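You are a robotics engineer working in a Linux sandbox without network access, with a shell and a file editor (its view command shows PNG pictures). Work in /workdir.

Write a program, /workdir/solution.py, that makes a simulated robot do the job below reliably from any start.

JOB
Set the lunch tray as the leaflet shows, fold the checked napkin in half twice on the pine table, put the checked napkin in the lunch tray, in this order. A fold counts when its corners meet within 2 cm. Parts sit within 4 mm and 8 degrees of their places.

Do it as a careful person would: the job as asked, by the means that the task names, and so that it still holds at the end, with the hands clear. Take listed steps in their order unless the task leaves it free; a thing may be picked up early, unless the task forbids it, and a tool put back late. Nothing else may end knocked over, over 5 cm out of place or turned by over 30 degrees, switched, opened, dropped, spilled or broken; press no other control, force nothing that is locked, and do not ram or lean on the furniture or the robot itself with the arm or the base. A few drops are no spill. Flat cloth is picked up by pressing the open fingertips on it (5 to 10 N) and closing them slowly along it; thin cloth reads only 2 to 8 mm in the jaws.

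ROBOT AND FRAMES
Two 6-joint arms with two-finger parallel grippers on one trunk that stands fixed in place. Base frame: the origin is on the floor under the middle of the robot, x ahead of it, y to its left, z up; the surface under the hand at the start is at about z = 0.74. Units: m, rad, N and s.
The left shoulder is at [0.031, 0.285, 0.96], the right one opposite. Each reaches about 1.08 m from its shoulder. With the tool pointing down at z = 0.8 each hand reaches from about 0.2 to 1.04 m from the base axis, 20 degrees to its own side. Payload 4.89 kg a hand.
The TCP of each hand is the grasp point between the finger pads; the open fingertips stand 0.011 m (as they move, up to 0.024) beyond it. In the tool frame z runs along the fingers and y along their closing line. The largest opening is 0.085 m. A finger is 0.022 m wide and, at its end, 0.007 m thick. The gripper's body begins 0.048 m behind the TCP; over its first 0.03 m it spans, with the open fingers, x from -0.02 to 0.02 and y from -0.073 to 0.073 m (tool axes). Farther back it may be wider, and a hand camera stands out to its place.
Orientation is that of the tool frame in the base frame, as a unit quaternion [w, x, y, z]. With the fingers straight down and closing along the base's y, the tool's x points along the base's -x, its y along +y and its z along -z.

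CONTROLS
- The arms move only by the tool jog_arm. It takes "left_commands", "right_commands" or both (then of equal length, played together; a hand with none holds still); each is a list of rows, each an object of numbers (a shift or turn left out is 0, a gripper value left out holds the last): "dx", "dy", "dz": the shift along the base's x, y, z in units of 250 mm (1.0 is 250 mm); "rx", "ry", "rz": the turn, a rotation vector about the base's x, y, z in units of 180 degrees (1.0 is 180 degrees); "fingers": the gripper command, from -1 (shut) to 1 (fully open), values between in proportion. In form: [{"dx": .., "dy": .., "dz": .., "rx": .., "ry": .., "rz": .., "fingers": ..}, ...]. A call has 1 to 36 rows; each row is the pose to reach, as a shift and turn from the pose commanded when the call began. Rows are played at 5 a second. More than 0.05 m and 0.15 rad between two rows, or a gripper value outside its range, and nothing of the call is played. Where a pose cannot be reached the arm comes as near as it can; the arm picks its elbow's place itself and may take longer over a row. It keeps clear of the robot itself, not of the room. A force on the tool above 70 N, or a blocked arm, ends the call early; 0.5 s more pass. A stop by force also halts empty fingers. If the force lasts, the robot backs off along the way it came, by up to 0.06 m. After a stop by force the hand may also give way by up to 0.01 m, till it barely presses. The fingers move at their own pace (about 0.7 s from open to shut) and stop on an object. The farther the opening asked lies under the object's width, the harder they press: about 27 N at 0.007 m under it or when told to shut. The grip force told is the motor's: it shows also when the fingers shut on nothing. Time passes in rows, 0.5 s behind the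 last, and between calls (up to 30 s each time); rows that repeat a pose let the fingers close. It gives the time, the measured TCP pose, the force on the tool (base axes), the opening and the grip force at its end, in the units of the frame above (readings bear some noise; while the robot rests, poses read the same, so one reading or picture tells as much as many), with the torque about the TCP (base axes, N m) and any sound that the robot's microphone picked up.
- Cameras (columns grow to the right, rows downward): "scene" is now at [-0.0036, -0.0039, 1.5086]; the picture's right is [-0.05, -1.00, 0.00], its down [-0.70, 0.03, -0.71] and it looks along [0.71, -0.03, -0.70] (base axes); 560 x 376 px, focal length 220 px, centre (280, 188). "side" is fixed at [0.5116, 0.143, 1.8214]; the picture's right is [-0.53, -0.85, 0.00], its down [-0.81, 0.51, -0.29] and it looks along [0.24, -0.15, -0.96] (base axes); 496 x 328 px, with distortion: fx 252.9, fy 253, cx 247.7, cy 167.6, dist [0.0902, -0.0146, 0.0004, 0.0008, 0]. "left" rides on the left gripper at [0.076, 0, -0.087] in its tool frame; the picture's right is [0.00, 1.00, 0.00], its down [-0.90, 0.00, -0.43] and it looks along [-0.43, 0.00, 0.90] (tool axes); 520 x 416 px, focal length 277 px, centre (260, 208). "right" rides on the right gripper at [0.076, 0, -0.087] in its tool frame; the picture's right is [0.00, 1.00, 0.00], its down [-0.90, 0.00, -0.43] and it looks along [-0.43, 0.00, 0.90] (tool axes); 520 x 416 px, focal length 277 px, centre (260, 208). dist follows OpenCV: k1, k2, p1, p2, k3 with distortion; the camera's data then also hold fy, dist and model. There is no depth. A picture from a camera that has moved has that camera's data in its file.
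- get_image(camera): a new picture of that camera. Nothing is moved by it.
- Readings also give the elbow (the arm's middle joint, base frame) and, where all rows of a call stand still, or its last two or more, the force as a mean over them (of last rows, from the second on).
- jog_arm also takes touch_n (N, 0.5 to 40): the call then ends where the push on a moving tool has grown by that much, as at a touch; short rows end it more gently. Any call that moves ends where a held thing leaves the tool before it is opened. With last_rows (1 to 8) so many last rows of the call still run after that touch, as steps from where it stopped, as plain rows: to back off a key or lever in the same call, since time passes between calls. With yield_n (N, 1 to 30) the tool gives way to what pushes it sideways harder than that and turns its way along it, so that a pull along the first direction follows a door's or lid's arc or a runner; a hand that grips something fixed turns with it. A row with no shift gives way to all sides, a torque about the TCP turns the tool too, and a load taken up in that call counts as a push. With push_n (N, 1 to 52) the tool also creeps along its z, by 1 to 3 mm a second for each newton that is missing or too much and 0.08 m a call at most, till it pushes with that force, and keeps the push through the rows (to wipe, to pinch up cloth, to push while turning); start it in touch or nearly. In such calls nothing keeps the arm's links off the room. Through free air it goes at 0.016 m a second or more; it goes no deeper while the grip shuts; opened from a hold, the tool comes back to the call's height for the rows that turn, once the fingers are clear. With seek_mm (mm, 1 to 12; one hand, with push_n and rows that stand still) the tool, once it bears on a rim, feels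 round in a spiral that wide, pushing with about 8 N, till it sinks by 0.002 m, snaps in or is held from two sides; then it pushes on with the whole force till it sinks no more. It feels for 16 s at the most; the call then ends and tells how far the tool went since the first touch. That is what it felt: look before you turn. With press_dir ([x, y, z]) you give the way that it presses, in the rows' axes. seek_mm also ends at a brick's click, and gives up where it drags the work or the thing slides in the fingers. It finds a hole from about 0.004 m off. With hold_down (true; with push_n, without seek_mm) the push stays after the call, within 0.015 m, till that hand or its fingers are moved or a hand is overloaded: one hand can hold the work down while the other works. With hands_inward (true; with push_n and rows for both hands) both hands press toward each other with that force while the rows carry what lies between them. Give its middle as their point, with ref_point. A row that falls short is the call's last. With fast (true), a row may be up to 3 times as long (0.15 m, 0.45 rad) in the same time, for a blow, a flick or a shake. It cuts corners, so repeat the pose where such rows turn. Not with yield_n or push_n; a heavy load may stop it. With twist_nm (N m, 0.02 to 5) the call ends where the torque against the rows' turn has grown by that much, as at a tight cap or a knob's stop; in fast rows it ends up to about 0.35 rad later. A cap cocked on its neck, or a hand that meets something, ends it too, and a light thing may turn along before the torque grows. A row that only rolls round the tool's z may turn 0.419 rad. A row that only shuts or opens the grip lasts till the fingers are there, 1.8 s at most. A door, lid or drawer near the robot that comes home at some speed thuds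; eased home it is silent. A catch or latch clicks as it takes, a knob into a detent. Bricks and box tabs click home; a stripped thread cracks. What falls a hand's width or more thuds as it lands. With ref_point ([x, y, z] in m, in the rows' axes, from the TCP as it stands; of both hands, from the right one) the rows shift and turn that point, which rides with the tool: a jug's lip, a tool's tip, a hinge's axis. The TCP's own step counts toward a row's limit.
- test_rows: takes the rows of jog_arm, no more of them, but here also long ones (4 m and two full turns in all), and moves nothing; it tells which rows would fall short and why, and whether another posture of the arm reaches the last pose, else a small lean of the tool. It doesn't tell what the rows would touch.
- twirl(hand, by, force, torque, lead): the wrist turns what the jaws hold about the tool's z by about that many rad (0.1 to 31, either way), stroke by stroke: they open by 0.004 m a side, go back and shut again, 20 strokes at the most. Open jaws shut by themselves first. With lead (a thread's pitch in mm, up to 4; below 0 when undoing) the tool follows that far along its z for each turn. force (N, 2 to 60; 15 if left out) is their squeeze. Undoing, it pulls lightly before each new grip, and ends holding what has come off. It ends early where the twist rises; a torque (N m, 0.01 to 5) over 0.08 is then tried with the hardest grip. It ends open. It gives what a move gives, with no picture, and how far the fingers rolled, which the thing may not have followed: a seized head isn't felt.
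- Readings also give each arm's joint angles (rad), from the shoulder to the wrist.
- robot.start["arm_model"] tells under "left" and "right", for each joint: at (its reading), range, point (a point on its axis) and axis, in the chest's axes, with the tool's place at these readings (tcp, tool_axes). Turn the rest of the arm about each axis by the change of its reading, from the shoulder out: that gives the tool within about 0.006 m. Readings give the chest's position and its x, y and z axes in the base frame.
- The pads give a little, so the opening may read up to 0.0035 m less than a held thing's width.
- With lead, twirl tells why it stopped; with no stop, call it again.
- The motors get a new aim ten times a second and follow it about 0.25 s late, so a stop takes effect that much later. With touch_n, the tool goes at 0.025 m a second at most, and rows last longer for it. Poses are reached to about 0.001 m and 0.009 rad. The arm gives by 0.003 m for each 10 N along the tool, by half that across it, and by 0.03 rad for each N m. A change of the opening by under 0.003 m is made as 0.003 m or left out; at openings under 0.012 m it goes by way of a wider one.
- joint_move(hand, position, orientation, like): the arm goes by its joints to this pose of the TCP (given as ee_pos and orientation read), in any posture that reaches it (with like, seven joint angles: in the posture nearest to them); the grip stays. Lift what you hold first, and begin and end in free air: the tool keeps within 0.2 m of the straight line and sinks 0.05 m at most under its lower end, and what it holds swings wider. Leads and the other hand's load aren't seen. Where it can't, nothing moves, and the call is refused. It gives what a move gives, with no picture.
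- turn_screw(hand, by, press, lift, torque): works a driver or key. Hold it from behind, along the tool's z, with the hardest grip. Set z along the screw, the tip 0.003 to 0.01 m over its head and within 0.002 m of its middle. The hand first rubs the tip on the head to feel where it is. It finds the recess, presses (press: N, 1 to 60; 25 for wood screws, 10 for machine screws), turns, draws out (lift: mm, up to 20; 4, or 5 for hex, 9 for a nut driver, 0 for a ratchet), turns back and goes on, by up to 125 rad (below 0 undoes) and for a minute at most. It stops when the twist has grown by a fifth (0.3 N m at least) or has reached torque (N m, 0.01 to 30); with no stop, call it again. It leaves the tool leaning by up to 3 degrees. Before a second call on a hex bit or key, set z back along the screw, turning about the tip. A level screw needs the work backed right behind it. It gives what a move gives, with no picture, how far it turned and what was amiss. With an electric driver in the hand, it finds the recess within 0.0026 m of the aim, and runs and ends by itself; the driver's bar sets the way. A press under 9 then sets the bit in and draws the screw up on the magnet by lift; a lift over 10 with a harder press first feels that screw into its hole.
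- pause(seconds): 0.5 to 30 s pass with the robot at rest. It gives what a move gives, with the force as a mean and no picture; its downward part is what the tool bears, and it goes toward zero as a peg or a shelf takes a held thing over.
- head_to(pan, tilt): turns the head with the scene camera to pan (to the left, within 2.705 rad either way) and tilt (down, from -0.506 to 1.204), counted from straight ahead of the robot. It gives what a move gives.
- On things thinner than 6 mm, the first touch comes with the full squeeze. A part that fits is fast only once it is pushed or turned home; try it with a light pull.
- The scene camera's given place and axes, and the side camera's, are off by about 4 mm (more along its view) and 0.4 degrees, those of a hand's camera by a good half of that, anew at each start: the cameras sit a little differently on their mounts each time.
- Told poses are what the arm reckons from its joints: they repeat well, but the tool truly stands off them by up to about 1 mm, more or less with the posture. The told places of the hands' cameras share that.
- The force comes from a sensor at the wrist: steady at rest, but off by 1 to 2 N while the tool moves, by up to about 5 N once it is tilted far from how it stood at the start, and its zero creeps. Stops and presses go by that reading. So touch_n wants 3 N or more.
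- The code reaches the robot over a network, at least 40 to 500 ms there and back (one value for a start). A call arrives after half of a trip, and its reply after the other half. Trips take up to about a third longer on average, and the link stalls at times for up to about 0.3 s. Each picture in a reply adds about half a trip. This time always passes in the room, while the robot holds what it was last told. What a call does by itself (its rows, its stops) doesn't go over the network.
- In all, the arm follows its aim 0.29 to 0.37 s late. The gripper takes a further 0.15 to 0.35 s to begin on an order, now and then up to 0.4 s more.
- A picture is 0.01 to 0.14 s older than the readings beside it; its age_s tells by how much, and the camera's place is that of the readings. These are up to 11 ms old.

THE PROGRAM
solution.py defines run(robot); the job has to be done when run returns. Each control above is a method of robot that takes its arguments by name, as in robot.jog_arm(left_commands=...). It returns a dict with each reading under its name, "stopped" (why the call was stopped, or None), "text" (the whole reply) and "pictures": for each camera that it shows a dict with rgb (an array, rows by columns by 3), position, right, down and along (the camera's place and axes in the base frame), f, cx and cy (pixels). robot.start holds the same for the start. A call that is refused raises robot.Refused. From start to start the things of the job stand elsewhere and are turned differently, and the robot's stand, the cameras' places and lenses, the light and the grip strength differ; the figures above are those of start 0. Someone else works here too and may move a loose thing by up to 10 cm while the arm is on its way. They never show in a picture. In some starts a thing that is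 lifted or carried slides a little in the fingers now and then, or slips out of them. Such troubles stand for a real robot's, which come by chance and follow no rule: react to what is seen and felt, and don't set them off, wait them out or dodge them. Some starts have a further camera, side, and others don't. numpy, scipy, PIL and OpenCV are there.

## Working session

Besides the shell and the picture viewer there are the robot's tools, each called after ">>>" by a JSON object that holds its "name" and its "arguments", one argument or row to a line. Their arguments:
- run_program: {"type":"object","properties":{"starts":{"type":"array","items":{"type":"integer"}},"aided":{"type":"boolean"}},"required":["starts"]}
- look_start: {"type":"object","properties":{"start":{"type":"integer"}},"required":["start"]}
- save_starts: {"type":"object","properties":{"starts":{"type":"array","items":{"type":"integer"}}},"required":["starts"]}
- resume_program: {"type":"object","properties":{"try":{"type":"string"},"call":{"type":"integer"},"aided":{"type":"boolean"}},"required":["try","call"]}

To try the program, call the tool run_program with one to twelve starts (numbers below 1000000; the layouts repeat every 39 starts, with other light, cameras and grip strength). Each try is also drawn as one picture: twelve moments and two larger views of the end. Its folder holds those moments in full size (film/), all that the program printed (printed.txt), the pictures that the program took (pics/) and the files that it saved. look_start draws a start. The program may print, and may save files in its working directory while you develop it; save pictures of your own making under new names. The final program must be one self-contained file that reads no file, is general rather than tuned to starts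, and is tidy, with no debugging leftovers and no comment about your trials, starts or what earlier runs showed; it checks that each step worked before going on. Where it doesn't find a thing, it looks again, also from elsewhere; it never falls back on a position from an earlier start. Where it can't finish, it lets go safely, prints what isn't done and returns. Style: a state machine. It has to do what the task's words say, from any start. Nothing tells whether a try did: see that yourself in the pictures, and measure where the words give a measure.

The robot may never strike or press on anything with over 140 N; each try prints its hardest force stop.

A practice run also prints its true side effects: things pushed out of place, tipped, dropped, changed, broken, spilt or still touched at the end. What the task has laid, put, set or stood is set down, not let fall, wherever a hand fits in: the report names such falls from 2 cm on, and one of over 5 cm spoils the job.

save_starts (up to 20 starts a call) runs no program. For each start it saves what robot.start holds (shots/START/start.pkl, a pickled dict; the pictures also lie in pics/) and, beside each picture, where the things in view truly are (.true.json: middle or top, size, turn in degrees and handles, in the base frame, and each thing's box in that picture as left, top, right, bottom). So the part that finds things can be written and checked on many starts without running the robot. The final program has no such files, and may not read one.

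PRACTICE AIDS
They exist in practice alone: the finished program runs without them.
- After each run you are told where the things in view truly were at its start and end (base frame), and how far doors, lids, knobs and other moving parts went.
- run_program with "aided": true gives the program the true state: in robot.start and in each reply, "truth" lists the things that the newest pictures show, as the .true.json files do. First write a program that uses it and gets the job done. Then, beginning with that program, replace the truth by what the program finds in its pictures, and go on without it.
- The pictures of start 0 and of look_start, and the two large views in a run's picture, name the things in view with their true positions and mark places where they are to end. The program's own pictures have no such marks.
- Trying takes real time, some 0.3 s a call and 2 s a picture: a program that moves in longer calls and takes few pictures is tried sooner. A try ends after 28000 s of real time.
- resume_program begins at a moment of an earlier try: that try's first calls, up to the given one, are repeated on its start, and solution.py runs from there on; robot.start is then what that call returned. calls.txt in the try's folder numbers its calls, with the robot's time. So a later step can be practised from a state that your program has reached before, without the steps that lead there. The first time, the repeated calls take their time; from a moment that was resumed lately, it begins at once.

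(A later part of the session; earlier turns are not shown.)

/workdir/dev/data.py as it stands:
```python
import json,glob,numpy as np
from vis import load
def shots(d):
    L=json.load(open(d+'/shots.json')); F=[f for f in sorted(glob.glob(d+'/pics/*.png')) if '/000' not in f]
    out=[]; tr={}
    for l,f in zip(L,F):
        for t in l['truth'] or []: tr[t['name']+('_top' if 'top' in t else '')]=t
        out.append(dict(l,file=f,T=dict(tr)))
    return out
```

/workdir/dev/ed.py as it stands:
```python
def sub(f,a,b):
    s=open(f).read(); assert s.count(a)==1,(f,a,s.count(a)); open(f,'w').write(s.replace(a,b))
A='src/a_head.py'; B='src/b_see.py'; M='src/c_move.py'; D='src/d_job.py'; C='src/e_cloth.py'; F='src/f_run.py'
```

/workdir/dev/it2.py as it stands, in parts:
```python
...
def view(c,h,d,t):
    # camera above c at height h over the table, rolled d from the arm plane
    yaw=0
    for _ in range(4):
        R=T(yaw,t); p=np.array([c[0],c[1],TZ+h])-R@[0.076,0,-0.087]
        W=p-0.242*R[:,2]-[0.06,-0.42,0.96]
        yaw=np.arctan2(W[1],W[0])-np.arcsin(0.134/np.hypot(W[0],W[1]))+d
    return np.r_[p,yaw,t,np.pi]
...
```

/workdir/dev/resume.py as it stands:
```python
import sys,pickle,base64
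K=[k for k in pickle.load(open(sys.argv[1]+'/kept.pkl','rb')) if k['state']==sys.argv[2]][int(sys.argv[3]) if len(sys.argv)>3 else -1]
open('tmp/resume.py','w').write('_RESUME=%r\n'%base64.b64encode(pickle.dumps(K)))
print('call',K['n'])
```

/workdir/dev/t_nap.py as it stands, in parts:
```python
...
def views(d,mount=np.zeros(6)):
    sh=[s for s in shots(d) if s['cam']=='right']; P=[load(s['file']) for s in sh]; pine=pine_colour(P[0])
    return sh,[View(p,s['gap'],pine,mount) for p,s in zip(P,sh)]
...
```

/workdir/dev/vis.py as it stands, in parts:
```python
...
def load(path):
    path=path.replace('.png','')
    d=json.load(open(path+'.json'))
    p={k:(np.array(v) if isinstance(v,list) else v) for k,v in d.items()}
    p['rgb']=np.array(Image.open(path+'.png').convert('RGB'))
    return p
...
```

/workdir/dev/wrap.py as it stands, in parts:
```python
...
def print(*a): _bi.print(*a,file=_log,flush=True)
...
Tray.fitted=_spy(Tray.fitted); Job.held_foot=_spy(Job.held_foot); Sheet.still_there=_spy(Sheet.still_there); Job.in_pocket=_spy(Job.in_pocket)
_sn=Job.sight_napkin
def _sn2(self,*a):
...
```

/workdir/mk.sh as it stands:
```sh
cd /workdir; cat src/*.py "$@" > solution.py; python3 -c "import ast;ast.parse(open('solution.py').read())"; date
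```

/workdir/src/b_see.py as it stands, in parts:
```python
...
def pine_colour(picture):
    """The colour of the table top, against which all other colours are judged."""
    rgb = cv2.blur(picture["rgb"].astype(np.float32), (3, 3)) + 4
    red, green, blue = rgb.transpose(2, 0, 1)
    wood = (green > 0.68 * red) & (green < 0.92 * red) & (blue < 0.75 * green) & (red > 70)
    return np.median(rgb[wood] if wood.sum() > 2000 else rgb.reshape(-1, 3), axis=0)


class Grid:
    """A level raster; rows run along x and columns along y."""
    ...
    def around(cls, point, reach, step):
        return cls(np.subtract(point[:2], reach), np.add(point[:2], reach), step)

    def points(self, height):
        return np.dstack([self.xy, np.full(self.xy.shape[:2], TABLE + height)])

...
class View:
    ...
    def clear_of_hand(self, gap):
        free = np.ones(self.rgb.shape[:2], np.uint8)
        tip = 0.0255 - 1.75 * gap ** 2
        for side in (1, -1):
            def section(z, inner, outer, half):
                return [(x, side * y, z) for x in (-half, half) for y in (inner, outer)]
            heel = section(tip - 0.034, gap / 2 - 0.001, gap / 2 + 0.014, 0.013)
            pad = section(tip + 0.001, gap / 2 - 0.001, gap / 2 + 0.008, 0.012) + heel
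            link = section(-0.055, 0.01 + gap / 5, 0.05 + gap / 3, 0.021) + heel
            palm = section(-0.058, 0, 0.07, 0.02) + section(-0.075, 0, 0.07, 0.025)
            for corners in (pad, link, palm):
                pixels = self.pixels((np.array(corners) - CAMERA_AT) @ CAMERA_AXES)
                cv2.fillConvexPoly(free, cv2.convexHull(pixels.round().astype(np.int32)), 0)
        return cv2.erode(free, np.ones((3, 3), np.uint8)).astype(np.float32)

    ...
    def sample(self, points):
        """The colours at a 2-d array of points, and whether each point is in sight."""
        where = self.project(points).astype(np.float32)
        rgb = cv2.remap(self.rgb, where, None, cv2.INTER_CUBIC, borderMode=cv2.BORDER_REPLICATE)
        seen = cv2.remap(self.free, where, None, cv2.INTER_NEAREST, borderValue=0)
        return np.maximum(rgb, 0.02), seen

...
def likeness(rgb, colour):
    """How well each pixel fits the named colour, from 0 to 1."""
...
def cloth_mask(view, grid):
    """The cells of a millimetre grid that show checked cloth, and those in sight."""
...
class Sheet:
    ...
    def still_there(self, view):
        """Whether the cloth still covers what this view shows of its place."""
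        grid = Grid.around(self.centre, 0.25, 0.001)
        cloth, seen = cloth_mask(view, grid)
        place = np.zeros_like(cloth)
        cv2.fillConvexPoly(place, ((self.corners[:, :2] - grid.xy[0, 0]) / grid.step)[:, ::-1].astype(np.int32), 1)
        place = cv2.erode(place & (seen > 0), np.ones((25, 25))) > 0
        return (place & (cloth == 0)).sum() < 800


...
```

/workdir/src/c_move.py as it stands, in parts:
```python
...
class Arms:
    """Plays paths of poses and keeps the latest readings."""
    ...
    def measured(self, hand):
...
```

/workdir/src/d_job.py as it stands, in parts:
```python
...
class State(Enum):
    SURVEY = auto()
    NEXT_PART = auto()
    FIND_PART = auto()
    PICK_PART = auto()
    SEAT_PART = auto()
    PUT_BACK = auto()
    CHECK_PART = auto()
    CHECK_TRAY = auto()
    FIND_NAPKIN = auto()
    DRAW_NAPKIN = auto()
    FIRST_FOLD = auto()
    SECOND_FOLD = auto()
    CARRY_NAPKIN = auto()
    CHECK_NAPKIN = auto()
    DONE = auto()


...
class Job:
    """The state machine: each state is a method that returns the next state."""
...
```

```bash
cd /workdir && grep -n "STATE DRAW" -A45 runs/035_start2004/log.txt | cut -c1-260; echo; grep -n "STATE SECOND" -A60 runs/035_start2012/log.txt | cut -c1-260
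```

```text
223:STATE DRAW_NAPKIN 
224-  #101 t220 r36 [0.6585, 0.1859, 0.8599] F[-0.1, -0.1, 0.7] g0.0195  
225-  #102 t222 r1 [0.6585, 0.1858, 0.8599] F[-0.1, 0.1, 0.3] g0.0195  
226-  #103 picture right
227-    still_there True
228-  #104 t226 l13 [0.7134, 0.4389, 0.8598] F[-0.5, 0.3, -0.2] g0.0195  
229-  #105 t228 l4 [0.7138, 0.4392, 0.7703] F[0.1, 0.1, 0.2] g0.0195 r4 [0.6585, 0.186, 0.7696] F[0.1, 0.2, 0.3] g0.0195  
230-  #106 t232 l15 [0.6377, 0.3544, 0.7655] F[0.2, 0.8, 2.6] g0.0195 r15 [0.6377, 0.0945, 0.7654] F[0.5, 1.3, 3.0] g0.0195 {'push_n': 3, 'press_dir': [0, 0, -1]} 
231-      nap (21 391 1) (24 68 1) (347 66 1) (344 389 1) spread 460
232-  #107 t234 l8 [0.6377, 0.3548, 0.8639] F[-0.4, 0.4, -0.4] g0.0195 r8 [0.6377, 0.0949, 0.8637] F[-0.2, 0.3, -0.1] g0.0195  
233-RESULT DRAW_NAPKIN (21 391 1) (24 68 1) (347 66 1) (344 389 1) spread 460
234-STATE FIND_NAPKIN 
235-  #108 t238 l15 [0.4497, 0.5199, 1.0787] F[0.0, -0.5, 0.3] g0.0851  
236-  #109 t246 r33 [0.6901, 0.1528, 1.1717] F[0.2, 0.2, -0.5] g0.0851  
237-  #110 picture right
238-    sheet Sheet([[604, 392], [607, 72], [926, 71], [926, 389]] L0.3209 W0.3196 yaw-0.007 fill0.92) 0
239-RESULT FIND_NAPKIN (21 391 1) (24 68 1) (347 66 1) (344 389 1) spread 460
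240-STATE FIRST_FOLD 
241-  #111 t255 r36 [0.767, 0.0885, 0.8942] F[0.2, 0.0, 0.5] g0.0352  
242-  #112 t257 r2 [0.7668, 0.0883, 0.864] F[-0.2, -0.1, 0.4] g0.0352  
243-  #113 picture right
244-    still_there False
245-RESULT FIRST_FOLD (21 391 1) (24 68 1) (347 66 1) (344 389 1) spread 460
246-STATE FIND_NAPKIN 
247-  #114 t259 l1 [0.4499, 0.5198, 1.0786] F[-0.7, -0.3, 0.1] g0.0851  
248-  #115 t267 r36 [0.6924, 0.1576, 1.1718] F[0.0, -0.2, -0.2] g0.0848  
249-  #116 t268 r1 [0.6924, 0.1575, 1.1718] F[0.0, -0.2, -0.2] g0.0848  
250-  #117 picture right
251-    sheet Sheet([[604, 392], [607, 72], [926, 70], [926, 389]] L0.3206 W0.3198 yaw-0.008 fill0.92) 0
252-RESULT FIND_NAPKIN (21 391 1) (24 68 1) (347 66 1) (344 389 1) spread 460
253-STATE FIRST_FOLD 
254-  #118 t277 r36 [0.767, 0.0883, 0.8632] F[0.1, 0.2, 0.2] g0.0347  
255-  #119 t278 r1 [0.767, 0.0882, 0.8634] F[0.0, 0.1, 0.2] g0.0347  
256-  #120 picture right
257-    still_there False
258-RESULT FIRST_FOLD (21 391 1) (24 68 1) (347 66 1) (344 389 1) spread 460
259-STATE FIND_NAPKIN 
260-  #121 t280 l1 [0.4498, 0.52, 1.0787] F[0.3, 0.0, 0.4] g0.0851  
261-  #122 t289 r36 [0.6927, 0.1574, 1.1723] F[-0.2, -0.1, -0.4] g0.0851  
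262-  #123 t290 r1 [0.6929, 0.1575, 1.1718] F[0.0, -0.1, -0.5] g0.0851  
263-  #124 picture right
264-    sheet Sheet([[604, 392], [607, 72], [926, 70], [926, 389]] L0.3206 W0.3193 yaw-0.009 fill0.91) 0
265-RESULT FIND_NAPKIN (21 391 1) (24 68 1) (347 66 1) (344 389 1) spread 460
266-STATE FIRST_FOLD 
267-  #125 t299 r36 [0.7668, 0.0881, 0.8638] F[0.0, 0.3, 0.3] g0.0352  
268-  #126 t300 r1 [0.7668, 0.0881, 0.8639] F[0.0, 0.2, 0.5] g0.0352  

253:STATE SECOND_FOLD 
254-  #118 t251 r36 [0.4763, 0.0161, 0.8788] F[0.9, 0.9, 1.3] g0.0605  
255-  #119 picture right
256-    still_there True
257-  #120 t256 l17 [0.4761, 0.1702, 0.8801] F[0.1, -0.1, 0.9] g0.0605  
258-  #121 t259 l13 [0.4882, 0.151, 0.7525] F[-0.4, 0.1, 0.4] g0.0605 r13 [0.4877, 0.0364, 0.7509] F[1.3, 3.3, 2.1] g0.0605  
259-  #122 t262 l11 [0.4673, 0.1508, 0.7604] F[-0.1, -0.1, 2.8] g0.0031 r11 [0.4675, 0.0361, 0.7606] F[2.5, 2.7, 7.5] g0.0028  
260-      nap (300 175 2) (-12 169 19) (-15 168 20) (294 165 1) spread 316
261-  #123 t264 l9 [0.5379, 0.1509, 0.8539] F[-0.3, -0.2, 0.2] g0.0025 r9 [0.5378, 0.0362, 0.8519] F[1.1, 1.3, 1.1] g0.0020  
262-      nap (301 175 2) (58 170 111) (56 168 114) (294 165 1) spread 269
263-  #124 picture right
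264-    far_end [0.777  0.0955 0.74  ]
265-  #125 t267 l9 [0.4529, 0.1509, 0.931] F[0.0, 0.0, 0.4] g0.0025 r9 [0.4529, 0.0361, 0.929] F[0.8, 0.7, 0.3] g0.0020  
266-      nap (164 178 2) (-28 170 187) (-29 168 191) (158 168 1) spread 270
267-  #126 picture right
268-    far_end [0.642  0.0973 0.74  ]
269-  #127 t269 l5 [0.4249, 0.1515, 0.9308] F[0.7, 0.0, 0.3] g0.0025 r5 [0.4251, 0.0365, 0.9288] F[1.3, 0.4, 0.7] g0.0020  
270-      nap (141 177 2) (-56 170 187) (-57 169 191) (135 167 1) spread 274
271-Stopped: the hands were held up at the napkin.  Not done: fold the napkin twice; put the napkin in the tray.
272-  #128 t276 l31 [0.4251, 0.1509, 0.7822] F[0.2, 0.1, -0.3] g0.0025 r31 [0.4252, 0.0357, 0.7806] F[0.7, 0.3, 1.3] g0.0020 {'touch_n': 5} 
273-      nap (140 177 2) (-56 169 39) (-57 168 43) (134 168 1) spread 201
274-  #129 t278 l3 [0.4251, 0.1509, 0.7822] F[0.3, 0.3, -0.4] g0.0305 r3 [0.4252, 0.0358, 0.7806] F[0.6, 0.4, 1.5] g0.0300  
275-      nap (85 256 -686) (-138 58 -739) (-80 130 -739) (112 248 -648) spread 327
276-  #130 t281 l10 [0.4249, 0.1509, 0.9566] F[0.5, 0.1, -0.1] g0.0305  
277-      nap (93 268 -739) (-136 60 -739) (-79 131 -739) (134 254 -738) spread 332
278-  #131 t284 r10 [0.4252, 0.036, 0.9609] F[0.5, 0.5, 0.1] g0.0300  
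279-END
```

```bash
cd /workdir && sed -n 124,129p runs/035_start2012/calls.txt | cut -c1-600; python3 - <<'E'
import sys,glob,pickle; sys.path.insert(0,'dev')
from t_nap import *
d='runs/035_start2004'
K=pickle.load(open(d+'/kept.pkl','rb')); j=K[-1]['job']; sh,V=views(d,j['mount'])
i=[k for k,s in enumerate(sh) if s['tag'].startswith('FIRST')][0]; v=V[i]
S=object.__new__(Sheet); S.__dict__.update(j['sheet'][2])
grid = Grid.around(S.centre, 0.25, 0.001)
cloth, seen = cloth_mask(v, grid)
rgb,_=v.sample(grid.points(0.002))
place = np.zeros_like(cloth)
cv2.fillConvexPoly(place, ((S.corners[:, :2] - grid.xy[0, 0]) / grid.step)[:, ::-1].astype(np.int32), 1)
place = cv2.erode(place & (seen > 0), np.ones((25, 25))) > 0
print((place & (cloth == 0)).sum(), place.sum())
im=np.clip(rgb*pine_colour(V[0].picture),0,255).astype(np.uint8); im2=im.copy(); im2[place&(cloth==0)]=[0,0,255]; im2[~place]//=2
Image.fromarray(np.hstack([cv2.resize(v.picture['rgb'],(625,500)),im,im2])).save('tmp/a.png')
E
```

```text
124 264.6 s get_image
125 267.3 s jog_arm
126 267.4 s get_image
127 269.3 s jog_arm
128 276.2 s jog_arm
129 278.2 s jog_arm
1109 35504
```

View /workdir/tmp/a.png

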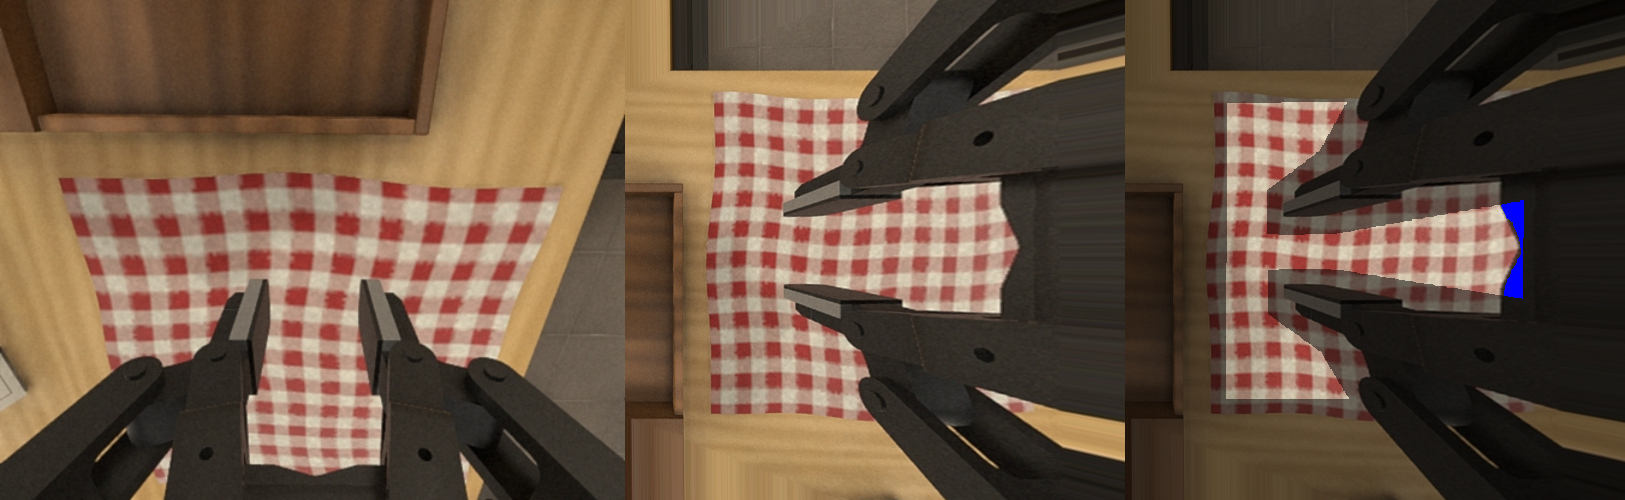

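```bash
cd /workdir && python3 - <<'E'
import sys; sys.path.insert(0,'dev')
from ed import *
sub(B,"palm = section(-0.058, 0, 0.07, 0.02) + section(-0.075, 0, 0.07, 0.025)","palm = section(-0.05, 0, 0.07, 0.022) + section(-0.075, 0, 0.07, 0.027)")
sub(B,"""        \"\"\"Whether the cloth still covers what this view shows of its place.\"\"\"
        grid = Grid.around(self.centre, 0.25, 0.001)
        cloth, seen = cloth_mask(view, grid)
        place = np.zeros_like(cloth)
        cv2.fillConvexPoly(place, ((self.corners[:, :2] - grid.xy[0, 0]) / grid.step)[:, ::-1].astype(np.int32), 1)
        place = cv2.erode(place & (seen > 0), np.ones((25, 25))) > 0
        return (place & (cloth == 0)).sum() < 800
""","""        \"\"\"Whether the cloth still covers the table in what this view shows of its place.\"\"\"
        grid = Grid.around(self.centre, 0.25, 0.001)
        rgb, seen = view.sample(grid.points(0.002))
        place = np.zeros(seen.shape, np.uint8)
        cv2.fillConvexPoly(place, ((self.corners[:, :2] - grid.xy[0, 0]) / grid.step)[:, ::-1].astype(np.int32), 1)
        inner = cv2.erode(place, np.ones((21, 21))) > 0
        return (likeness(cv2.blur(rgb, (5, 5)), "pine") * seen)[inner].sum() < 500
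""")
sub('dev/wrap.py',"_sn=Job.sight_napkin","""_play=Arms.play
def _play2(self,paths,*a,**k):
    r=_play(self,paths,*a,**k)
    if not r and not self.reading['stopped']: print('   SHORT',*[(h,self.measured(h)-p[-1]) for h,p in paths.items()],self.reading['text'][:400].replace('\\n',' | '))
    return r
Arms.play=_play2
_sn=Job.sight_napkin""")
E
cat > dev/t_still.py <<'E'
import sys,glob,pickle; sys.path.insert(0,'dev')
from t_nap import *
for d in sorted(glob.glob('runs/03[45]_*')):
    K=pickle.load(open(d+'/kept.pkl','rb')); sh,V=views(d,K[-1]['job']['mount']); out=[]
    for k in K:
        if k['state'] not in ('DRAW_NAPKIN','FIRST_FOLD','SECOND_FOLD','CARRY_NAPKIN') or len(out)>4: continue
        I=[i for i,s in enumerate(sh) if s['n']>k['n']]; v=V[I[k['state']=='CARRY_NAPKIN']]
        S=object.__new__(Sheet); S.__dict__.update(k['job']['sheet'][2]); r=[]
        for sft in ((0,0),(0.02,0),(-0.02,0),(0,0.02),(0,-0.02)):
            grid = Grid.around(S.centre, 0.25, 0.001)
            rgb, seen = v.sample(grid.points(0.002))
            place = np.zeros(seen.shape, np.uint8)
            cv2.fillConvexPoly(place, ((S.corners[:, :2]+sft - grid.xy[0, 0]) / grid.step)[:, ::-1].astype(np.int32), 1)
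            inner = cv2.erode(place, np.ones((21, 21))) > 0
            r.append(int((likeness(cv2.blur(rgb, (5, 5)), "pine") * seen)[inner].sum()))
        out.append(k['state'][0]+str(r).replace(' ',''))
    print(d[-4:],*out)
E
python3 dev/t_still.py; python3 dev/resume.py runs/035_start2012 SECOND_FOLD; sh mk.sh dev/wrap.py tmp/resume.py
```

```text
2000 F[0,469,2139,0,1146] S[0,1195,0,2200,3795] C[0,655,0,1261,1400]
2001 D[11,0,855,144,420] F[2,478,2424,10,1178] S[0,1175,0,2267,3552] C[0,670,0,1203,1427]
2002 D[1,17,556,0,588] F[0,439,2379,0,1281] S[0,123,0,1254,3334] C[0,548,0,1228,1123]
2003 F[0,714,1987,0,1095] S[0,1219,0,2306,3528] C[0,698,0,1117,1437]
2004 D[3,30,854,52,606] F[0,675,2319,0,1400] F[0,691,2287,0,1326] F[0,687,2374,0,1301] F[0,709,2301,0,1229]
2005 D[62,2,1132,62,971] F[0,522,2220,0,1345] S[0,1129,0,2176,3779] C[0,652,0,1171,1248]
2006 F[0,348,1982,0,680] S[0,1098,0,2288,3252] C[0,706,0,1142,1375]
2007 F[0,585,2293,16,1298] S[0,1111,0,2502,3345] C[0,762,0,1251,1383]
2008 D[34,0,998,0,717] F[0,523,2382,0,1186] S[0,1263,0,2459,3087] C[0,620,0,1206,1184]
2009 F[2,528,2338,0,1929] S[0,757,0,1918,2935] C[0,667,0,1059,1499]
2010 D[1,0,797,0,1115] F[0,535,2267,0,1508] S[0,1112,0,2369,3516] C[0,824,1,1250,1247]
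2011 D[45,83,1002,0,1082] D[50,3,952,0,1060] F[1,400,2349,0,1568] S[0,1385,0,2088,3786] C[0,503,0,949,1316]
2012 F[0,245,2385,0,778] S[0,1079,0,2507,3088]
2013 F[0,479,2436,0,1153] S[0,1007,0,2196,2778] C[0,549,0,1169,1200]
2014 F[0,429,2310,78,914] S[0,1191,0,2425,3141] C[0,680,0,1298,1300]
2015 F[0,451,2288,26,1123] S[0,1119,0,2160,3432] C[0,555,0,1109,1209]
call 117
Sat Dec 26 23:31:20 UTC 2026
```

>>> {"name": "resume_program", "arguments": {
  "try": "runs/035_start2012",
  "call": 117,
  "aided": true
}}

```text
start 2012: the program ran to its end; ended at 352 s after 42 calls; force stops 0; side effects: none; picture: runs/036_start2012/film.png
truly, at the start (base frame, m): olive jar middle [0.603, -0.427, 0.766], turned -148.0 degrees; tiramisu jar middle [0.547, -0.054, 0.771], turned 22.0 degrees; small glass middle [0.655, -0.333, 0.777], turned -47.0 degrees; lemonade bottle middle [0.728, -0.435, 0.809], turned -79.0 degrees; salt cellar middle [0.855, -0.348, 0.768], turned -61.0 degrees; pepper pot middle [0.561, -0.247, 0.768], turned 19.0 degrees; checked napkin middle [0.7, 0.26, 0.74], its own corners [[0.514, 0.406, 0.741], [0.554, 0.086, 0.741], [0.875, 0.119, 0.741], [0.835, 0.44, 0.741]], 100% lying open; pine table top [0.842, 0.08, 0.74], turned -90.0 degrees; lunch tray top [0.713, -0.123, 0.746], turned -90.0 degrees; lunch tray middle [0.744, -0.145, 0.754], turned -90.0 degrees
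truly, at the end (base frame, m): olive jar middle [0.848, -0.051, 0.772], turned -120.0 degrees; tiramisu jar middle [0.849, -0.113, 0.777], turned 51.0 degrees; small glass middle [0.849, -0.176, 0.783], turned 14.0 degrees; lemonade bottle middle [0.847, -0.24, 0.815], turned -63.0 degrees; salt cellar middle [0.75, -0.248, 0.774], turned -54.0 degrees; pepper pot middle [0.669, -0.25, 0.774], turned 14.0 degrees; checked napkin middle [0.719, -0.124, 0.749], its own corners [[0.644, -0.031, 0.747], [0.645, -0.046, 0.747], [0.66, -0.044, 0.747], [0.644, -0.045, 0.748]], 27% lying open; pine table top [0.842, 0.08, 0.74], turned -90.0 degrees; lunch tray top [0.713, -0.123, 0.746], turned -90.0 degrees; lunch tray middle [0.744, -0.145, 0.754], turned -90.0 degrees
```

```bash
cd /workdir && sed -n 1,40p runs/036_start2012/log.txt | cut -c1-260; grep -n "near_edge" runs/035_start2012/log.txt; grep -h -A12 "STATE SECOND" runs/035_start200[67]/log.txt runs/035_start201[34]/log.txt | grep "l[0-9]" | cut -c1-200 | head -0
```

```text
TUNE {}
STATE SURVEY 
STATE SECOND_FOLD 
  #118 t251 r36 [0.4758, 0.0161, 0.8786] F[0.9, 0.5, 1.4] g0.0605  
      nap (313 172 2) (-10 171 2) (-18 169 -4) (304 164 1) spread 331
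  #119 picture right
    still_there True
  #120 t255 l17 [0.4758, 0.1713, 0.8798] F[-0.3, 0.0, 1.4] g0.0605  
  #121 t259 l13 [0.488, 0.1511, 0.7533] F[-1.1, -0.1, 0.4] g0.0605 r13 [0.4884, 0.0363, 0.7512] F[0.9, 3.1, 2.5] g0.0605  
  #122 t262 l11 [0.4675, 0.1504, 0.76] F[0.2, 0.3, 3.4] g0.0031 r11 [0.4674, 0.0358, 0.7598] F[2.5, 2.8, 4.8] g0.0036  
      nap (301 176 2) (-12 169 19) (-15 167 20) (295 167 1) spread 317
  #123 t264 l9 [0.5377, 0.1511, 0.8533] F[-0.8, 0.5, -0.3] g0.0025 r9 [0.5379, 0.0362, 0.8515] F[0.4, 1.4, 1.4] g0.0025  
      nap (301 176 2) (58 170 111) (56 168 113) (295 167 1) spread 269
  #124 picture right
    far_end [0.778  0.0955 0.74  ]
  #125 t267 l9 [0.4531, 0.1509, 0.9307] F[0.0, 0.3, 0.3] g0.0025 r9 [0.4528, 0.0363, 0.9296] F[0.9, 0.3, -0.1] g0.0025  
      nap (164 180 2) (-28 170 187) (-29 168 191) (158 171 1) spread 270
  #126 picture right
    far_end [0.643 0.099 0.74 ]
  #127 t269 l5 [0.4241, 0.1511, 0.9308] F[0.2, 0.1, 0.4] g0.0025 r5 [0.4241, 0.0367, 0.9293] F[1.4, 0.7, 0.4] g0.0025  
      nap (138 180 2) (-57 170 187) (-58 168 191) (132 170 1) spread 273
  #128 picture right
    far_end [0.617 0.099 0.74 ]
  #129 t271 l2 [0.4213, 0.1509, 0.9307] F[0.0, -0.7, 0.3] g0.0025 r2 [0.421, 0.0362, 0.9293] F[0.7, 0.4, 0.7] g0.0025  
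      nap (138 180 2) (-60 170 187) (-61 168 191) (132 170 1) spread 275
  #130 picture right
    far_end [0.617  0.0985 0.74  ]
  #131 t272 l2 [0.4181, 0.1507, 0.9308] F[-0.4, -0.1, 0.1] g0.0025 r2 [0.418, 0.0361, 0.9294] F[1.1, -0.1, 0.0] g0.0025  
      nap (135 180 2) (-63 169 187) (-64 167 191) (129 170 1) spread 275
  #132 picture right
    far_end [0.614 0.099 0.74 ]
  #133 t278 l23 [0.6027, 0.1563, 0.7743] F[0.3, 0.2, 0.5] g0.0025 r23 [0.6026, 0.0411, 0.7732] F[-0.2, 0.2, 0.0] g0.0025  
      nap (137 180 2) (120 175 31) (121 173 35) (130 170 1) spread 37
  #134 t280 l3 [0.6027, 0.1563, 0.7743] F[0.5, 0.8, 0.6] g0.0204 r3 [0.6025, 0.0411, 0.7727] F[0.4, -0.3, -1.0] g0.0196  
      nap (137 180 2) (129 174 28) (128 173 29) (130 170 1) spread 29
  #135 t281 l6 [0.6273, 0.1565, 0.8046] F[0.4, 0.5, -0.3] g0.0204 r6 [0.6281, 0.041, 0.8021] F[0.0, -0.9, -1.4] g0.0196  
      nap (137 180 2) (141 176 2) (140 175 3) (130 170 1) spread 13
   SHORT ('left', array([-0.0011,  0.0005, -0.0027,  0.0002,  0.01  , -0.0018])) ('right', array([-0.0003, -0.001 , -0.0052, -0.0012,  0.0016,  0.0018])) t: 281.4 | left_ee_pos: [0.6273, 0.1565, 0.8046] | left_orientation: [-0.091, 0.701, 0.702, -0.084] | left
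  #136 t283 l4 [0.5978, 0.1566, 0.904] F[1.1, 1.1, 0.4] g0.0204 r4 [0.598, 0.0418, 0.9032] F[0.4, -0.4, -1.8] g0.0196  
RESULT SECOND_FOLD (137 180 2) (141 176 2) (140 175 3) (130 170 1) spread 13
22:    near_edge 0.4810
```

```bash
cd /workdir && for d in runs/03[45]_* runs/029_*; do echo -n "$d "; grep -A14 "STATE SECOND" $d/log.txt | grep -E "l(9|8|10) " | sed -n 2p | sed -E 's/F\[[^]]*\]//g' | cut -c1-120; echo; done | grep -v '^$'; grep -h "STOP" runs/035_start2006/log.txt | head -3; grep -h -B1 -A8 "push_n" runs/035_start2012/log.txt | cut -c1-250
```

```text
runs/034_start2000   #120 t242 l9 [0.5032, 0.1487, 0.9303]  g0.0020 r9 [0.5031, 0.0348, 0.9304]  g0.0024  
runs/034_start2001   #140 t348 l9 [0.6039, 0.2171, 0.9303]  g0.0020 r9 [0.6045, 0.1004, 0.9299]  g0.0024  
runs/034_start2002   #131 t282 l9 [0.5532, 0.2521, 0.9303]  g0.0024 r9 [0.5529, 0.138, 0.9294]  g0.0024  
runs/034_start2003   #120 t243 l9 [0.5547, 0.1272, 0.931]  g0.0024 r9 [0.5549, 0.0129, 0.93]  g0.0019  
runs/035_start2004 
runs/035_start2005   #138 t305 l9 [0.6063, 0.2143, 0.9347]  g0.0023 r9 [0.6042, 0.0989, 0.9293]  g0.0020  
runs/035_start2006   #122 t251 l9 [0.4542, 0.0512, 0.9306]  g0.0024 r9 [0.4533, -0.0628, 0.9304]  g0.0020  
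runs/035_start2007   #123 t246 l9 [0.4559, 0.1484, 0.9305]  g0.0020 r9 [0.4556, 0.0337, 0.9303]  g0.0024  
runs/035_start2008   #146 t291 l9 [0.5528, 0.1499, 0.9304]  g0.0020 r9 [0.5528, 0.0356, 0.93]  g0.0020  
runs/035_start2009   #144 t306 l9 [0.6039, 0.22, 0.9307]  g0.0023 r9 [0.6039, 0.1039, 0.9301]  g0.0021  
runs/035_start2010   #207 t397 l9 [0.5557, 0.1967, 0.9302]  g0.0021 r9 [0.5561, 0.0815, 0.9303]  g0.0021  
runs/035_start2011   #149 t334 l9 [0.5531, 0.2467, 0.9298]  g0.0023 r9 [0.5529, 0.1318, 0.931]  g0.0023  
runs/035_start2012   #125 t267 l9 [0.4529, 0.1509, 0.931]  g0.0025 r9 [0.4529, 0.0361, 0.929]  g0.0020  
runs/035_start2013   #122 t262 l9 [0.4528, 0.1991, 0.9306]  g0.0021 r9 [0.4538, 0.0841, 0.9306]  g0.0021  
runs/035_start2014   #121 t247 l9 [0.4549, 0.199, 0.9305]  g0.0020 r9 [0.4555, 0.0848, 0.9301]  g0.0020  
runs/035_start2015   #122 t264 l9 [0.5537, 0.1218, 0.9305]  g0.0020 r9 [0.5543, 0.0062, 0.9298]  g0.0020  
runs/029_start16   #47 t137 l9 [0.6035, 0.2158, 0.9294]  g0.0020 r9 [0.6044, 0.0992, 0.9295]  g0.0020  
runs/029_start26   #35 t110 l9 [0.5528, 0.1298, 0.9302]  g0.0019 r9 [0.5529, 0.0154, 0.9298]  g0.0019  
runs/029_start30   #35 t101 l9 [0.5049, 0.0993, 0.931]  g0.0020 r9 [0.5052, -0.0154, 0.93]  g0.0020  
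runs/029_start35   #34 t97 l9 [0.5572, 0.1292, 0.9306]  g0.0020 r9 [0.5576, 0.0153, 0.9304]  g0.0020  
runs/029_start8   #48 t129 l9 [0.5552, 0.2484, 0.93]  g0.0019 r9 [0.5551, 0.1335, 0.9299]  g0.0019  
runs/029_start9   #35 t109 l9 [0.5537, 0.1473, 0.9299]  g0.0020 r9 [0.5542, 0.0335, 0.9303]  g0.0024  
  #22 t46 r24 [0.8451, -0.1521, 0.7983] F[-0.2, -0.9, 0.9] g0.0408 {'touch_n': 4} STOP stopped in row 23 (right hand): the force on the tool changed by as much as was asked; the
  #36 t72 r24 [0.8463, -0.2157, 0.8003] F[-0.2, -1.1, 1.5] g0.0469 {'touch_n': 4} STOP stopped in row 23 (right hand): the force on the tool changed by as much as was asked; the
  #50 t95 r24 [0.8466, -0.2795, 0.8235] F[-1.0, -1.0, 1.7] g0.0520 {'touch_n': 4} STOP stopped in row 14 (right hand): the force on the tool changed by as much as was asked; the
  #108 t196 l4 [0.6744, 0.4072, 0.7697] F[0.4, 0.3, 0.6] g0.0347 r4 [0.7096, 0.1242, 0.7703] F[0.0, -0.1, 0.1] g0.0353  
  #109 t215 l12 [0.6746, 0.4069, 0.7651] F[1.0, 0.0, 6.4] g0.0020 r12 [0.7101, 0.1243, 0.7648] F[1.5, -0.6, 6.9] g0.0017 {'push_n': 7, 'press_dir': [0, 0, -1]} 
      nap (48 408 1) (87 88 1) (376 117 1) (335 438 1) spread 438
  #110 t222 l33 [0.7891, 0.266, 0.9511] F[-1.4, 0.5, 0.3] g0.0020 r33 [0.5034, 0.2654, 0.9497] F[2.3, -0.2, -0.2] g0.0017  
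      nap (329 267 40) (7 271 39) (-3 254 39) (318 262 42) spread 332
  #111 t228 l24 [0.7719, 0.0202, 0.7704] F[-1.5, -0.2, -0.3] g0.0020 r24 [0.4867, 0.0192, 0.7688] F[1.7, -0.2, -1.0] g0.0017  
      nap (312 172 2) (-10 171 1) (-18 170 -4) (304 164 1) spread 330
  #112 t230 l3 [0.7719, 0.0203, 0.7704] F[-0.1, -0.1, -0.4] g0.0249 r3 [0.4867, 0.0193, 0.7688] F[0.3, -0.2, -0.5] g0.0249  
  #113 t232 l5 [0.7729, 0.0203, 0.8006] F[0.1, -0.1, -1.2] g0.0249 r5 [0.4863, 0.0198, 0.799] F[-0.5, -0.2, -1.3] g0.0249  
  #114 t233 l4 [0.773, 0.02, 0.9008] F[0.2, 0.1, -0.6] g0.0249 r4 [0.4863, 0.0198, 0.8989] F[-0.7, -0.4, -0.7] g0.0249  
```

```bash
cd /workdir && ls -lt dev tmp | head -90; ls runs | sed 's/_start.*//' | uniq -c | tr '\n' ' '; cat dev/clothonly.py
```

```text
dev:
total 212
-rw-r--r-- 1 agent agent 1075 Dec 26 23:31 t_still.py
-rw-r--r-- 1 agent agent 5129 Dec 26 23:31 wrap.py
-rw-r--r-- 1 agent agent  222 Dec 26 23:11 ed.py
-rw-r--r-- 1 agent agent 1505 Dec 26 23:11 rel.py
-rw-r--r-- 1 agent agent  796 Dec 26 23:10 t_inp.py
-rw-r--r-- 1 agent agent 1340 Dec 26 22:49 t_carry.py
-rw-r--r-- 1 agent agent 1451 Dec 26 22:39 exp18.py
-rw-r--r-- 1 agent agent 1453 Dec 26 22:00 exp17.py
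-rw-r--r-- 1 agent agent  676 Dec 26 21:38 t_reach.py
-rw-r--r-- 1 agent agent 1716 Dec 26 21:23 exp16.py
-rw-r--r-- 1 agent agent 1353 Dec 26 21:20 pinch.py
-rw-r--r-- 1 agent agent  390 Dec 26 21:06 res.sh
-rw-r--r-- 1 agent agent  263 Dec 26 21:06 resume.py
-rw-r--r-- 1 agent agent  773 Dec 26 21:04 flat.py
-rw-r--r-- 1 agent agent  958 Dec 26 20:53 top.py
-rw-r--r-- 1 agent agent  529 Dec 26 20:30 t_sheet.py
-rw-r--r-- 1 agent agent  127 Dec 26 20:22 clothonly.py
-rw-r--r-- 1 agent agent  848 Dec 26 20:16 t_edge.py
-rw-r--r-- 1 agent agent 1236 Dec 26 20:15 t_nap.py
-rw-r--r-- 1 agent agent  598 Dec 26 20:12 t_slide.py
-rw-r--r-- 1 agent agent  857 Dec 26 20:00 t_meas.py
-rw-r--r-- 1 agent agent 1181 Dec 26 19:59 t_part.py
-rw-r--r-- 1 agent agent 1151 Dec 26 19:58 t_tray.py
-rw-r--r-- 1 agent agent 1517 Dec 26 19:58 t_geo.py
-rw-r--r-- 1 agent agent  359 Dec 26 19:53 data.py
-rw-r--r-- 1 agent agent 3812 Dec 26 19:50 it2.py
-rw-r--r-- 1 agent agent 5553 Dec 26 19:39 it1.py
-rw-r--r-- 1 agent agent 4523 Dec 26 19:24 exp15.py
-rw-r--r-- 1 agent agent 3879 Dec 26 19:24 cl2.py
-rw-r--r-- 1 agent agent 3362 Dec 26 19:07 exp14.py
-rw-r--r-- 1 agent agent 1208 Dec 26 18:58 exp13.py
-rw-r--r-- 1 agent agent 1997 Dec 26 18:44 exp12.py
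-rw-r--r-- 1 agent agent 1269 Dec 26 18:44 kin.py
-rw-r--r-- 1 agent agent 3028 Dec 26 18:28 exp11.py
-rw-r--r-- 1 agent agent 1098 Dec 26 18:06 exp10.py
-rw-r--r-- 1 agent agent 1881 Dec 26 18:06 cl.py
-rw-r--r-- 1 agent agent 3635 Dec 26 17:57 exp9.py
-rw-r--r-- 1 agent agent 1353 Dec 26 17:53 exp8.py
-rw-r--r-- 1 agent agent 2217 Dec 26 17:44 exp7.py
-rw-r--r-- 1 agent agent 3952 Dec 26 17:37 exp6.py
-rw-r--r-- 1 agent agent 2981 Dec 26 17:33 exp5.py
-rw-r--r-- 1 agent agent  605 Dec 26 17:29 show.py
-rw-r--r-- 1 agent agent 2020 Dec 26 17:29 exp4.py
-rw-r--r-- 1 agent agent 1979 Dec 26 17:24 exp3.py
-rw-r--r-- 1 agent agent 3217 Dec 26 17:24 base1.py
-rw-r--r-- 1 agent agent 2474 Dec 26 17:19 exp2.py
-rw-r--r-- 1 agent agent 1151 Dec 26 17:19 ids.py
-rw-r--r-- 1 agent agent  950 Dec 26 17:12 vis.py
-rw-r--r-- 1 agent agent  594 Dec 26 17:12 mont.py
-rw-r--r-- 1 agent agent 1756 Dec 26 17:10 base0.py

tmp:
total 8292
-rw-r--r-- 1 agent agent    4996 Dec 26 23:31 resume.py
-rw-r--r-- 1 agent agent  896683 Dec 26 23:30 a.png
drwxr-xr-x 2 agent agent    4096 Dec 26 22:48 src_029
-rw-r--r-- 1 agent agent 1118210 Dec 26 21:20 b.png
-rw-r--r-- 1 agent agent      50 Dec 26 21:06 v.py
-rw-r--r-- 1 agent agent     704 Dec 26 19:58 mounts.npy
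-rw-r--r-- 1 agent agent     644 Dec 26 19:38 j6.py
-rw-r--r-- 1 agent agent    1186 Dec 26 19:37 reach.py
-rw-r--r-- 1 agent agent 3168694 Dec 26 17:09 m1.png
-rw-r--r-- 1 agent agent 3271911 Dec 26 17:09 m0.png
      1 002       1 004       1 005       4 006       6 007       5 008       5 009       4 010       6 011       1 012       4 013       1 014       6 015       5 016       2 017       6 018       5 019       3 020      12 021       8 022       8 023       6 024       6 025       6 026       8 027       2 028       6 029       1 030       1 031       1 032       1 033       4 034      12 035       1 036 def _skip(self):
    self.part=None; return State.FIND_NAPKIN
Job.next_part=_skip
Job.locate_parts=lambda self,views,parts: []
```

```bash
cd /workdir && for i in 7 8 9 10 11 12 13 14 15 16 17 18; do echo "== exp$i"; grep -E '^\s*#|"""' dev/exp$i.py | head -5; done; cat dev/exp18.py dev/exp15.py dev/ids.py dev/resume.py dev/res.sh; grep -A14 "def carry_napkin" tmp/src_029/e_cloth.py | head -5
```

```text
== exp7
== exp8
== exp9
    # fingertip centre c (x,y), height h above table
    # spine ends at c1, free edges at c1-d*L*ex
== exp10
== exp11
== exp12
== exp13
== exp14
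== exp15
== exp16
== exp17
== exp18

def _rel(tag,x):
    C=(np.array(TRUTH['checked napkin']['own_corners'])*1000).round().astype(int)
    return ' %s %d,z%d'%(tag,C[0,0]-1000*x,C[0,2]-740)+''.join('(%d %d)'%tuple((C[k]-C[0])[:2]) for k in (1,2,3))+'=%d'%max(np.linalg.norm(p-q) for p in C for q in C)
def _cn(self):
    held = self.take_at_edge(self.sheet.near[1] + 0.003, 0.06, False)
    x, y = self.tray.point((-TRAY_HALF[0],NAPKIN_PLACE[1]))[:2]
    hang = self.sheet.far[0] - held[0]
    last=(x - 0.06, y, 0, 0.19, 0.3)
    print('REL',_rel('table',x))
    self.glide([held,(held[0]+0.06,held[1],0,0.19,0.3), last], GRIP_HALF)
    for name,ks in (('edge',((-0.19,0.19),(-0.19,0.09),(0.03,0.08),(0.12,0.04),(0.16,0.022))),
                    ('rim',((-0.05,hang+0.004),(0.04,hang-0.004),(0.1,0.09),(0.135,0.04),(0.16,0.022))),
                    ('rim2',((-0.05,hang+0.004),(0.01,hang-0.01),(0.06,0.08),(0.12,0.035),(0.16,0.022)))):
        ks=[(x+a,y,0,h,0.3) for a,h in ks]
        self.glide([last,ks[0]],GRIP_HALF); s=_rel('hang',x)
        self.glide(ks[:-1],GRIP_HALF); s+=_rel('',x)
        self.glide(ks[-2:],GRIP_HALF); s+=_rel('',x)
        print('REL',name.ljust(5),s)
        if name!='rim2': self.glide([ks[-1],(x+0.08,y,0,0.19,0.3),last],GRIP_HALF)
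    self.look()
    self.arms.fingers(HANDS,0.02)
    self.arms.nudge(HANDS,0.02*X+0.025*Z,step=0.008); self.arms.nudge(HANDS,0.12*Z-0.03*X)
    return State.CHECK_NAPKIN
Job.carry_napkin=_state('CARRY_NAPKIN',_cn)
X=np.array([1.,0,0]); Y=np.array([0,1.,0])
def rel(C):
    D=(C-C.mean(0))[:,:2]*1000
    return D.round().astype(int).tolist(),'max %.0f'%max(np.linalg.norm(p-q) for p in D for q in D)
def P(x,y): return np.array([x,y,0.])
def edge_grasp(b,xe,yc,w,l,g=0.06,deep=0.022):
    x0=xe-0.005+g/2*np.cos(l); h0=-deep+g/2*np.sin(l)
    b.moves(pair(P(x0-0.02,yc),0,w+0.02,0.12,g,0.3))
    glide(b,[(P(x0-0.02,yc),0,0.12,0.3),(P(x0-0.05,yc),0,0.05,l),(P(x0-0.05,yc),0,h0,l),(P(x0,yc),0,h0,l)],w,'reach',0.02,g)
    b.img('right'); b.nap()
    n=8
    seq(b,[pair(P(x0+(xe-0.003-x0)*t,yc),0,w,h0+(0.004-h0)*t,g*(1-t),l) for t in list(np.arange(1,n+1)/n)+[1,1,1]],'edge')
    b.img('right'); return b.nap()
def plan1(xe,yt,ov):
    a=-np.pi/2; best=None
    for dy in (0,0.03,0.06,0.09,0.12):
        e=P(xe-ov+0.161,yt+0.02+dy+0.19)
        Q=[pair(c,a,W1,h,0,0,True) for c,a,h,l in lay1(e,a)[::3]]
        sc=min(min(spare(q) for q in Q),0.015)-0.02*leans(Q[0])-0.04*leans(Q[1])-0.03*dy
        if best is None or sc>best[0]: best=(sc,e,a)
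    return best[1:]
def main(robot):
    b=Bot(robot)
    sid=IDS[tuple(robot.start['left_ee_pos'])]
    ov,l,lend,short,back=CFG[sid]
    C=b.nap(); tb=np.array(b.truth['pine table_top']['top']); xe=tb[0]-0.355; yt=tb[1]-0.095
    c=C.mean(0); ex=unit(C[3]-C[0]+C[2]-C[1]); a=np.arctan2(ex[1],ex[0])
    FLIP[0]=True
    if spare(pair(c,a,W1,0.05))<0.015:
        c=(C[0]+C[1])/2+0.035*ex
        b.moves(pair(c,a,0.125,0.10,0.02,0,True)); b.moves(pair(c,a,0.125,0.006,0.02,0,True))
        c1=np.array([xe+0.035,yt+0.19,0.74]); n=12
        Q=pair(c,a,0.125,0.006,0.02,0,True); Z=pair(c,a,0.125,0.006,0.02)
        L=[pair(c+(c1-c)*(i+1)/n,a*(1-(i+1)/n),0.125,0.006,0.02) for i in range(n)]
        seq(b,[Q]*3+[{k:(q[k][0]+Q[k][0]-Z[k][0],q[k][1]@Z[k][1].T@Q[k][1],0.02) for k in H} for q in L],'drag',push_n=3,press_dir=[0,0,-1])
        b.moves({h:(b.pose(h)[0]+0.05*UP,None,None) for h in H},step=0.015)
        C=b.nap()
        c=C.mean(0); ex=unit(C[3]-C[0]+C[2]-C[1]); a=np.arctan2(ex[1],ex[0])
    pinch(b,c,a,W1,0.035)
    e,a1=plan1(xe,yt,ov); K=lay1(e,a1)
    glide(b,[(c,a,0,0),(c,a,0.19,0),(K[0][0],a1,0.19,0),K[0]],W1,'lift'); b.nap()
    glide(b,K,W1,'lay'); release(b,0.025,0)
    FLIP[0]=False
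    C=look(b); ex,ey=axes(a1)
    print('RESULT1',[(round(1000*v@ex),round(1000*v@ey)) for v in (C[3]-C[0],C[2]-C[1])],'ends',((C[1:3]-[xe,0,TZ])[:,::2]*1000).round().tolist())
    yc=(C[1][1]+C[2][1])/2+0.079; w=0.057
    C=edge_grasp(b,xe,yc,w,l)
    tab=np.linalg.norm((C[1]+C[2])[::2]/2-[xe-0.003,TZ+0.004])
    print('RESULT grasp',((C[1:3]-[xe,0,TZ])[:,::2]*1000).round().tolist(),b.last['left_finger_gap'],b.last['right_finger_gap'])
    top=P(xe-back,yc)
    glide(b,[(P(xe-0.003,yc),0,0.004,l),(P(xe-0.015,yc),0,0.06,0.5),(top,0,0.17,0.1)],w,'lift2')
    b.img('left'); b.img('right'); C=b.nap()
    far=(C[0]+C[3])/2; dy=far[1]+0.079-yc; xf=far[0]-tab-short
    print('RESULT far',(far-[xe,yc-0.079,TZ]).round(3),'tab %.3f'%tab)
    glide(b,[(top,0,0.17,0.1),(P(xf-0.09,yc+dy*0.4),0,0.125,0),(P(xf-0.03,yc+dy*0.8),0,0.06,lend*0.7),(P(xf,yc+dy),0,0.012,lend)],w,'arc',0.012)
    C=b.nap(); b.img('right'); print('RESULT held',rel(C),'far moved',((C[0]+C[3])/2-far).round(3))
    b.moves({h:(b.pose(h)[0]+0.002*UP,None,0.02) for h in H},n=4)
    b.moves({h:(b.pose(h)[0]+0.03*X+0.004*UP,None,None) for h in H},step=0.01)
    b.moves({h:(b.pose(h)[0]+0.08*UP-0.03*X,None,None) for h in H})
    C=look(b)
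    print('RESULT2',CFG[sid],rel(C),'spine',round(C[:,0].mean()-0.158-xe,3))
    yc=C[:,1].mean()+0.079
    edge_grasp(b,xe,yc,w,l,0.065)
    print('RESULT grasp',b.last['left_finger_gap'],b.last['right_finger_gap'])
    g=np.array([tb[0]-0.129,tb[1]-0.203,0.74]); c=P(xe-0.003,yc)
    glide(b,[(c,0,0.004,l),(c+0.06*X,0,0.19,0.3),(g+0.075*X,0,0.19,0.5)],w,'lift3')
    C=b.nap(); print('RESULT hang',rel(C),(1000*(C[:,2]-C[:,2].mean())).round(),C[:,2].mean().round(3))
    glide(b,[(g+0.075*X,0,0.19,0.5),(g+0.075*X,0,0.135,0.5),(g+0.05*X,0,0.115,0.5),(g-0.06*X,0,0.024,0.5)],w,'lay3')
    print('RESULT laid',rel(b.nap()))
    release(b,0.02,-0.01*X)
    b.moves(pair(g,0,0.12,0.2,0.05,0.3))
    C=look(b)
    print('RESULT3',rel(C),((np.array(b.truth['checked napkin']['centre'])-g)*1000).round())
def run(robot):
    try: main(robot)
    except Exception as e:
        import traceback; print('RESULT crash',repr(e))
CFG={26:(0.03,0.8,-0.4,0.0,0.04),9:(0.025,0.7,-0.2,0.0,0.04),8:(0.03,0.9,-0.4,0.0,0.05),16:(0.035,0.8,-0.5,0.0,0.04),2:(0.03,0.7,-0.4,0.0,0.04)}
IDS={(0.6318, 0.1608, 1.0149): 0, (0.6042, 0.248, 1.0512): 1, (0.6224, 0.2472, 1.0882): 2, (0.5561, 0.2114, 1.0092): 3, (0.5623, 0.3537, 0.9954): 4, (0.5461, 0.1269, 1.0615): 5, (0.6382, 0.0688, 0.9837): 6, (0.6961, 0.3056, 1.017): 7, (0.5317, 0.1765, 1.0679): 8, (0.5776, 0.1806, 1.0479): 9, (0.5993, 0.0932, 1.0007): 10, (0.5506, 0.1045, 0.9965): 11, (0.5038, 0.2461, 1.0888): 12, (0.6465, 0.3668, 1.089): 13, (0.5387, 0.1549, 1.0816): 14, (0.5935, 0.2717, 1.0648): 15, (0.5445, 0.1328, 1.0529): 16, (0.6451, 0.0411, 1.0086): 17, (0.5962, 0.1378, 1.0872): 18, (0.6247, 0.2453, 1.014): 19, (0.5789, 0.2211, 1.0425): 20, (0.603, 0.2665, 1.0436): 21, (0.552, 0.2805, 1.0742): 22, (0.6101, 0.1101, 1.0765): 23, (0.588, 0.3226, 1.0737): 24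, (0.5374, 0.16, 1.0278): 25, (0.5544, 0.0827, 1.0831): 26, (0.5454, 0.2409, 1.058): 27, (0.6573, 0.1118, 0.9933): 28, (0.6459, 0.3246, 1.0896): 29, (0.5504, 0.1067, 1.0513): 30, (0.615, 0.1462, 1.0425): 31, (0.7099, 0.2324, 0.9857): 32, (0.586, 0.1008, 1.0385): 33, (0.6137, 0.2145, 1.0058): 34, (0.6472, 0.212, 1.0047): 35, (0.6583, 0.2167, 1.0255): 36, (0.5897, 0.126, 0.9874): 37, (0.5909, 0.2677, 1.0172): 38}
import sys,pickle,base64
K=[k for k in pickle.load(open(sys.argv[1]+'/kept.pkl','rb')) if k['state']==sys.argv[2]][int(sys.argv[3]) if len(sys.argv)>3 else -1]
open('tmp/resume.py','w').write('_RESUME=%r\n'%base64.b64encode(pickle.dumps(K)))
print('call',K['n'])
for d in runs/$1_*; do echo "== $d $(grep -h TUNE $d/log.txt | cut -c6-)"; sed -n '/STATE FIND_NAP/,$p;/STATE .*_FOLD/,$p;/STATE CARRY/,$p' $d/log.txt | uniq | grep -hE "${2:-RESULT (FIRST|SECOND|CARRY)|Not fin|CRASH|Error|STOP|push_n.: 7| l11 .* r11}" | sed -E 's/F?\[[^]]*\]//g; s/\{.push.*//' | awk '/^  #/ && !/STOP/ {printf "%s %s | ", $4, $6; next} {print}' | cut -c1-${3:-170}; done
    def carry_napkin(self):
        """Take the folded napkin by its spine and lay it in the tray."""
        held = self.take_at_edge(self.sheet.near[1] + 0.003, 0.06, False)
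        x, y, _ = self.tray.point(NAPKIN_PLACE)
        hang = self.sheet.far[0] - held[0] + TRAY_FLOOR
```

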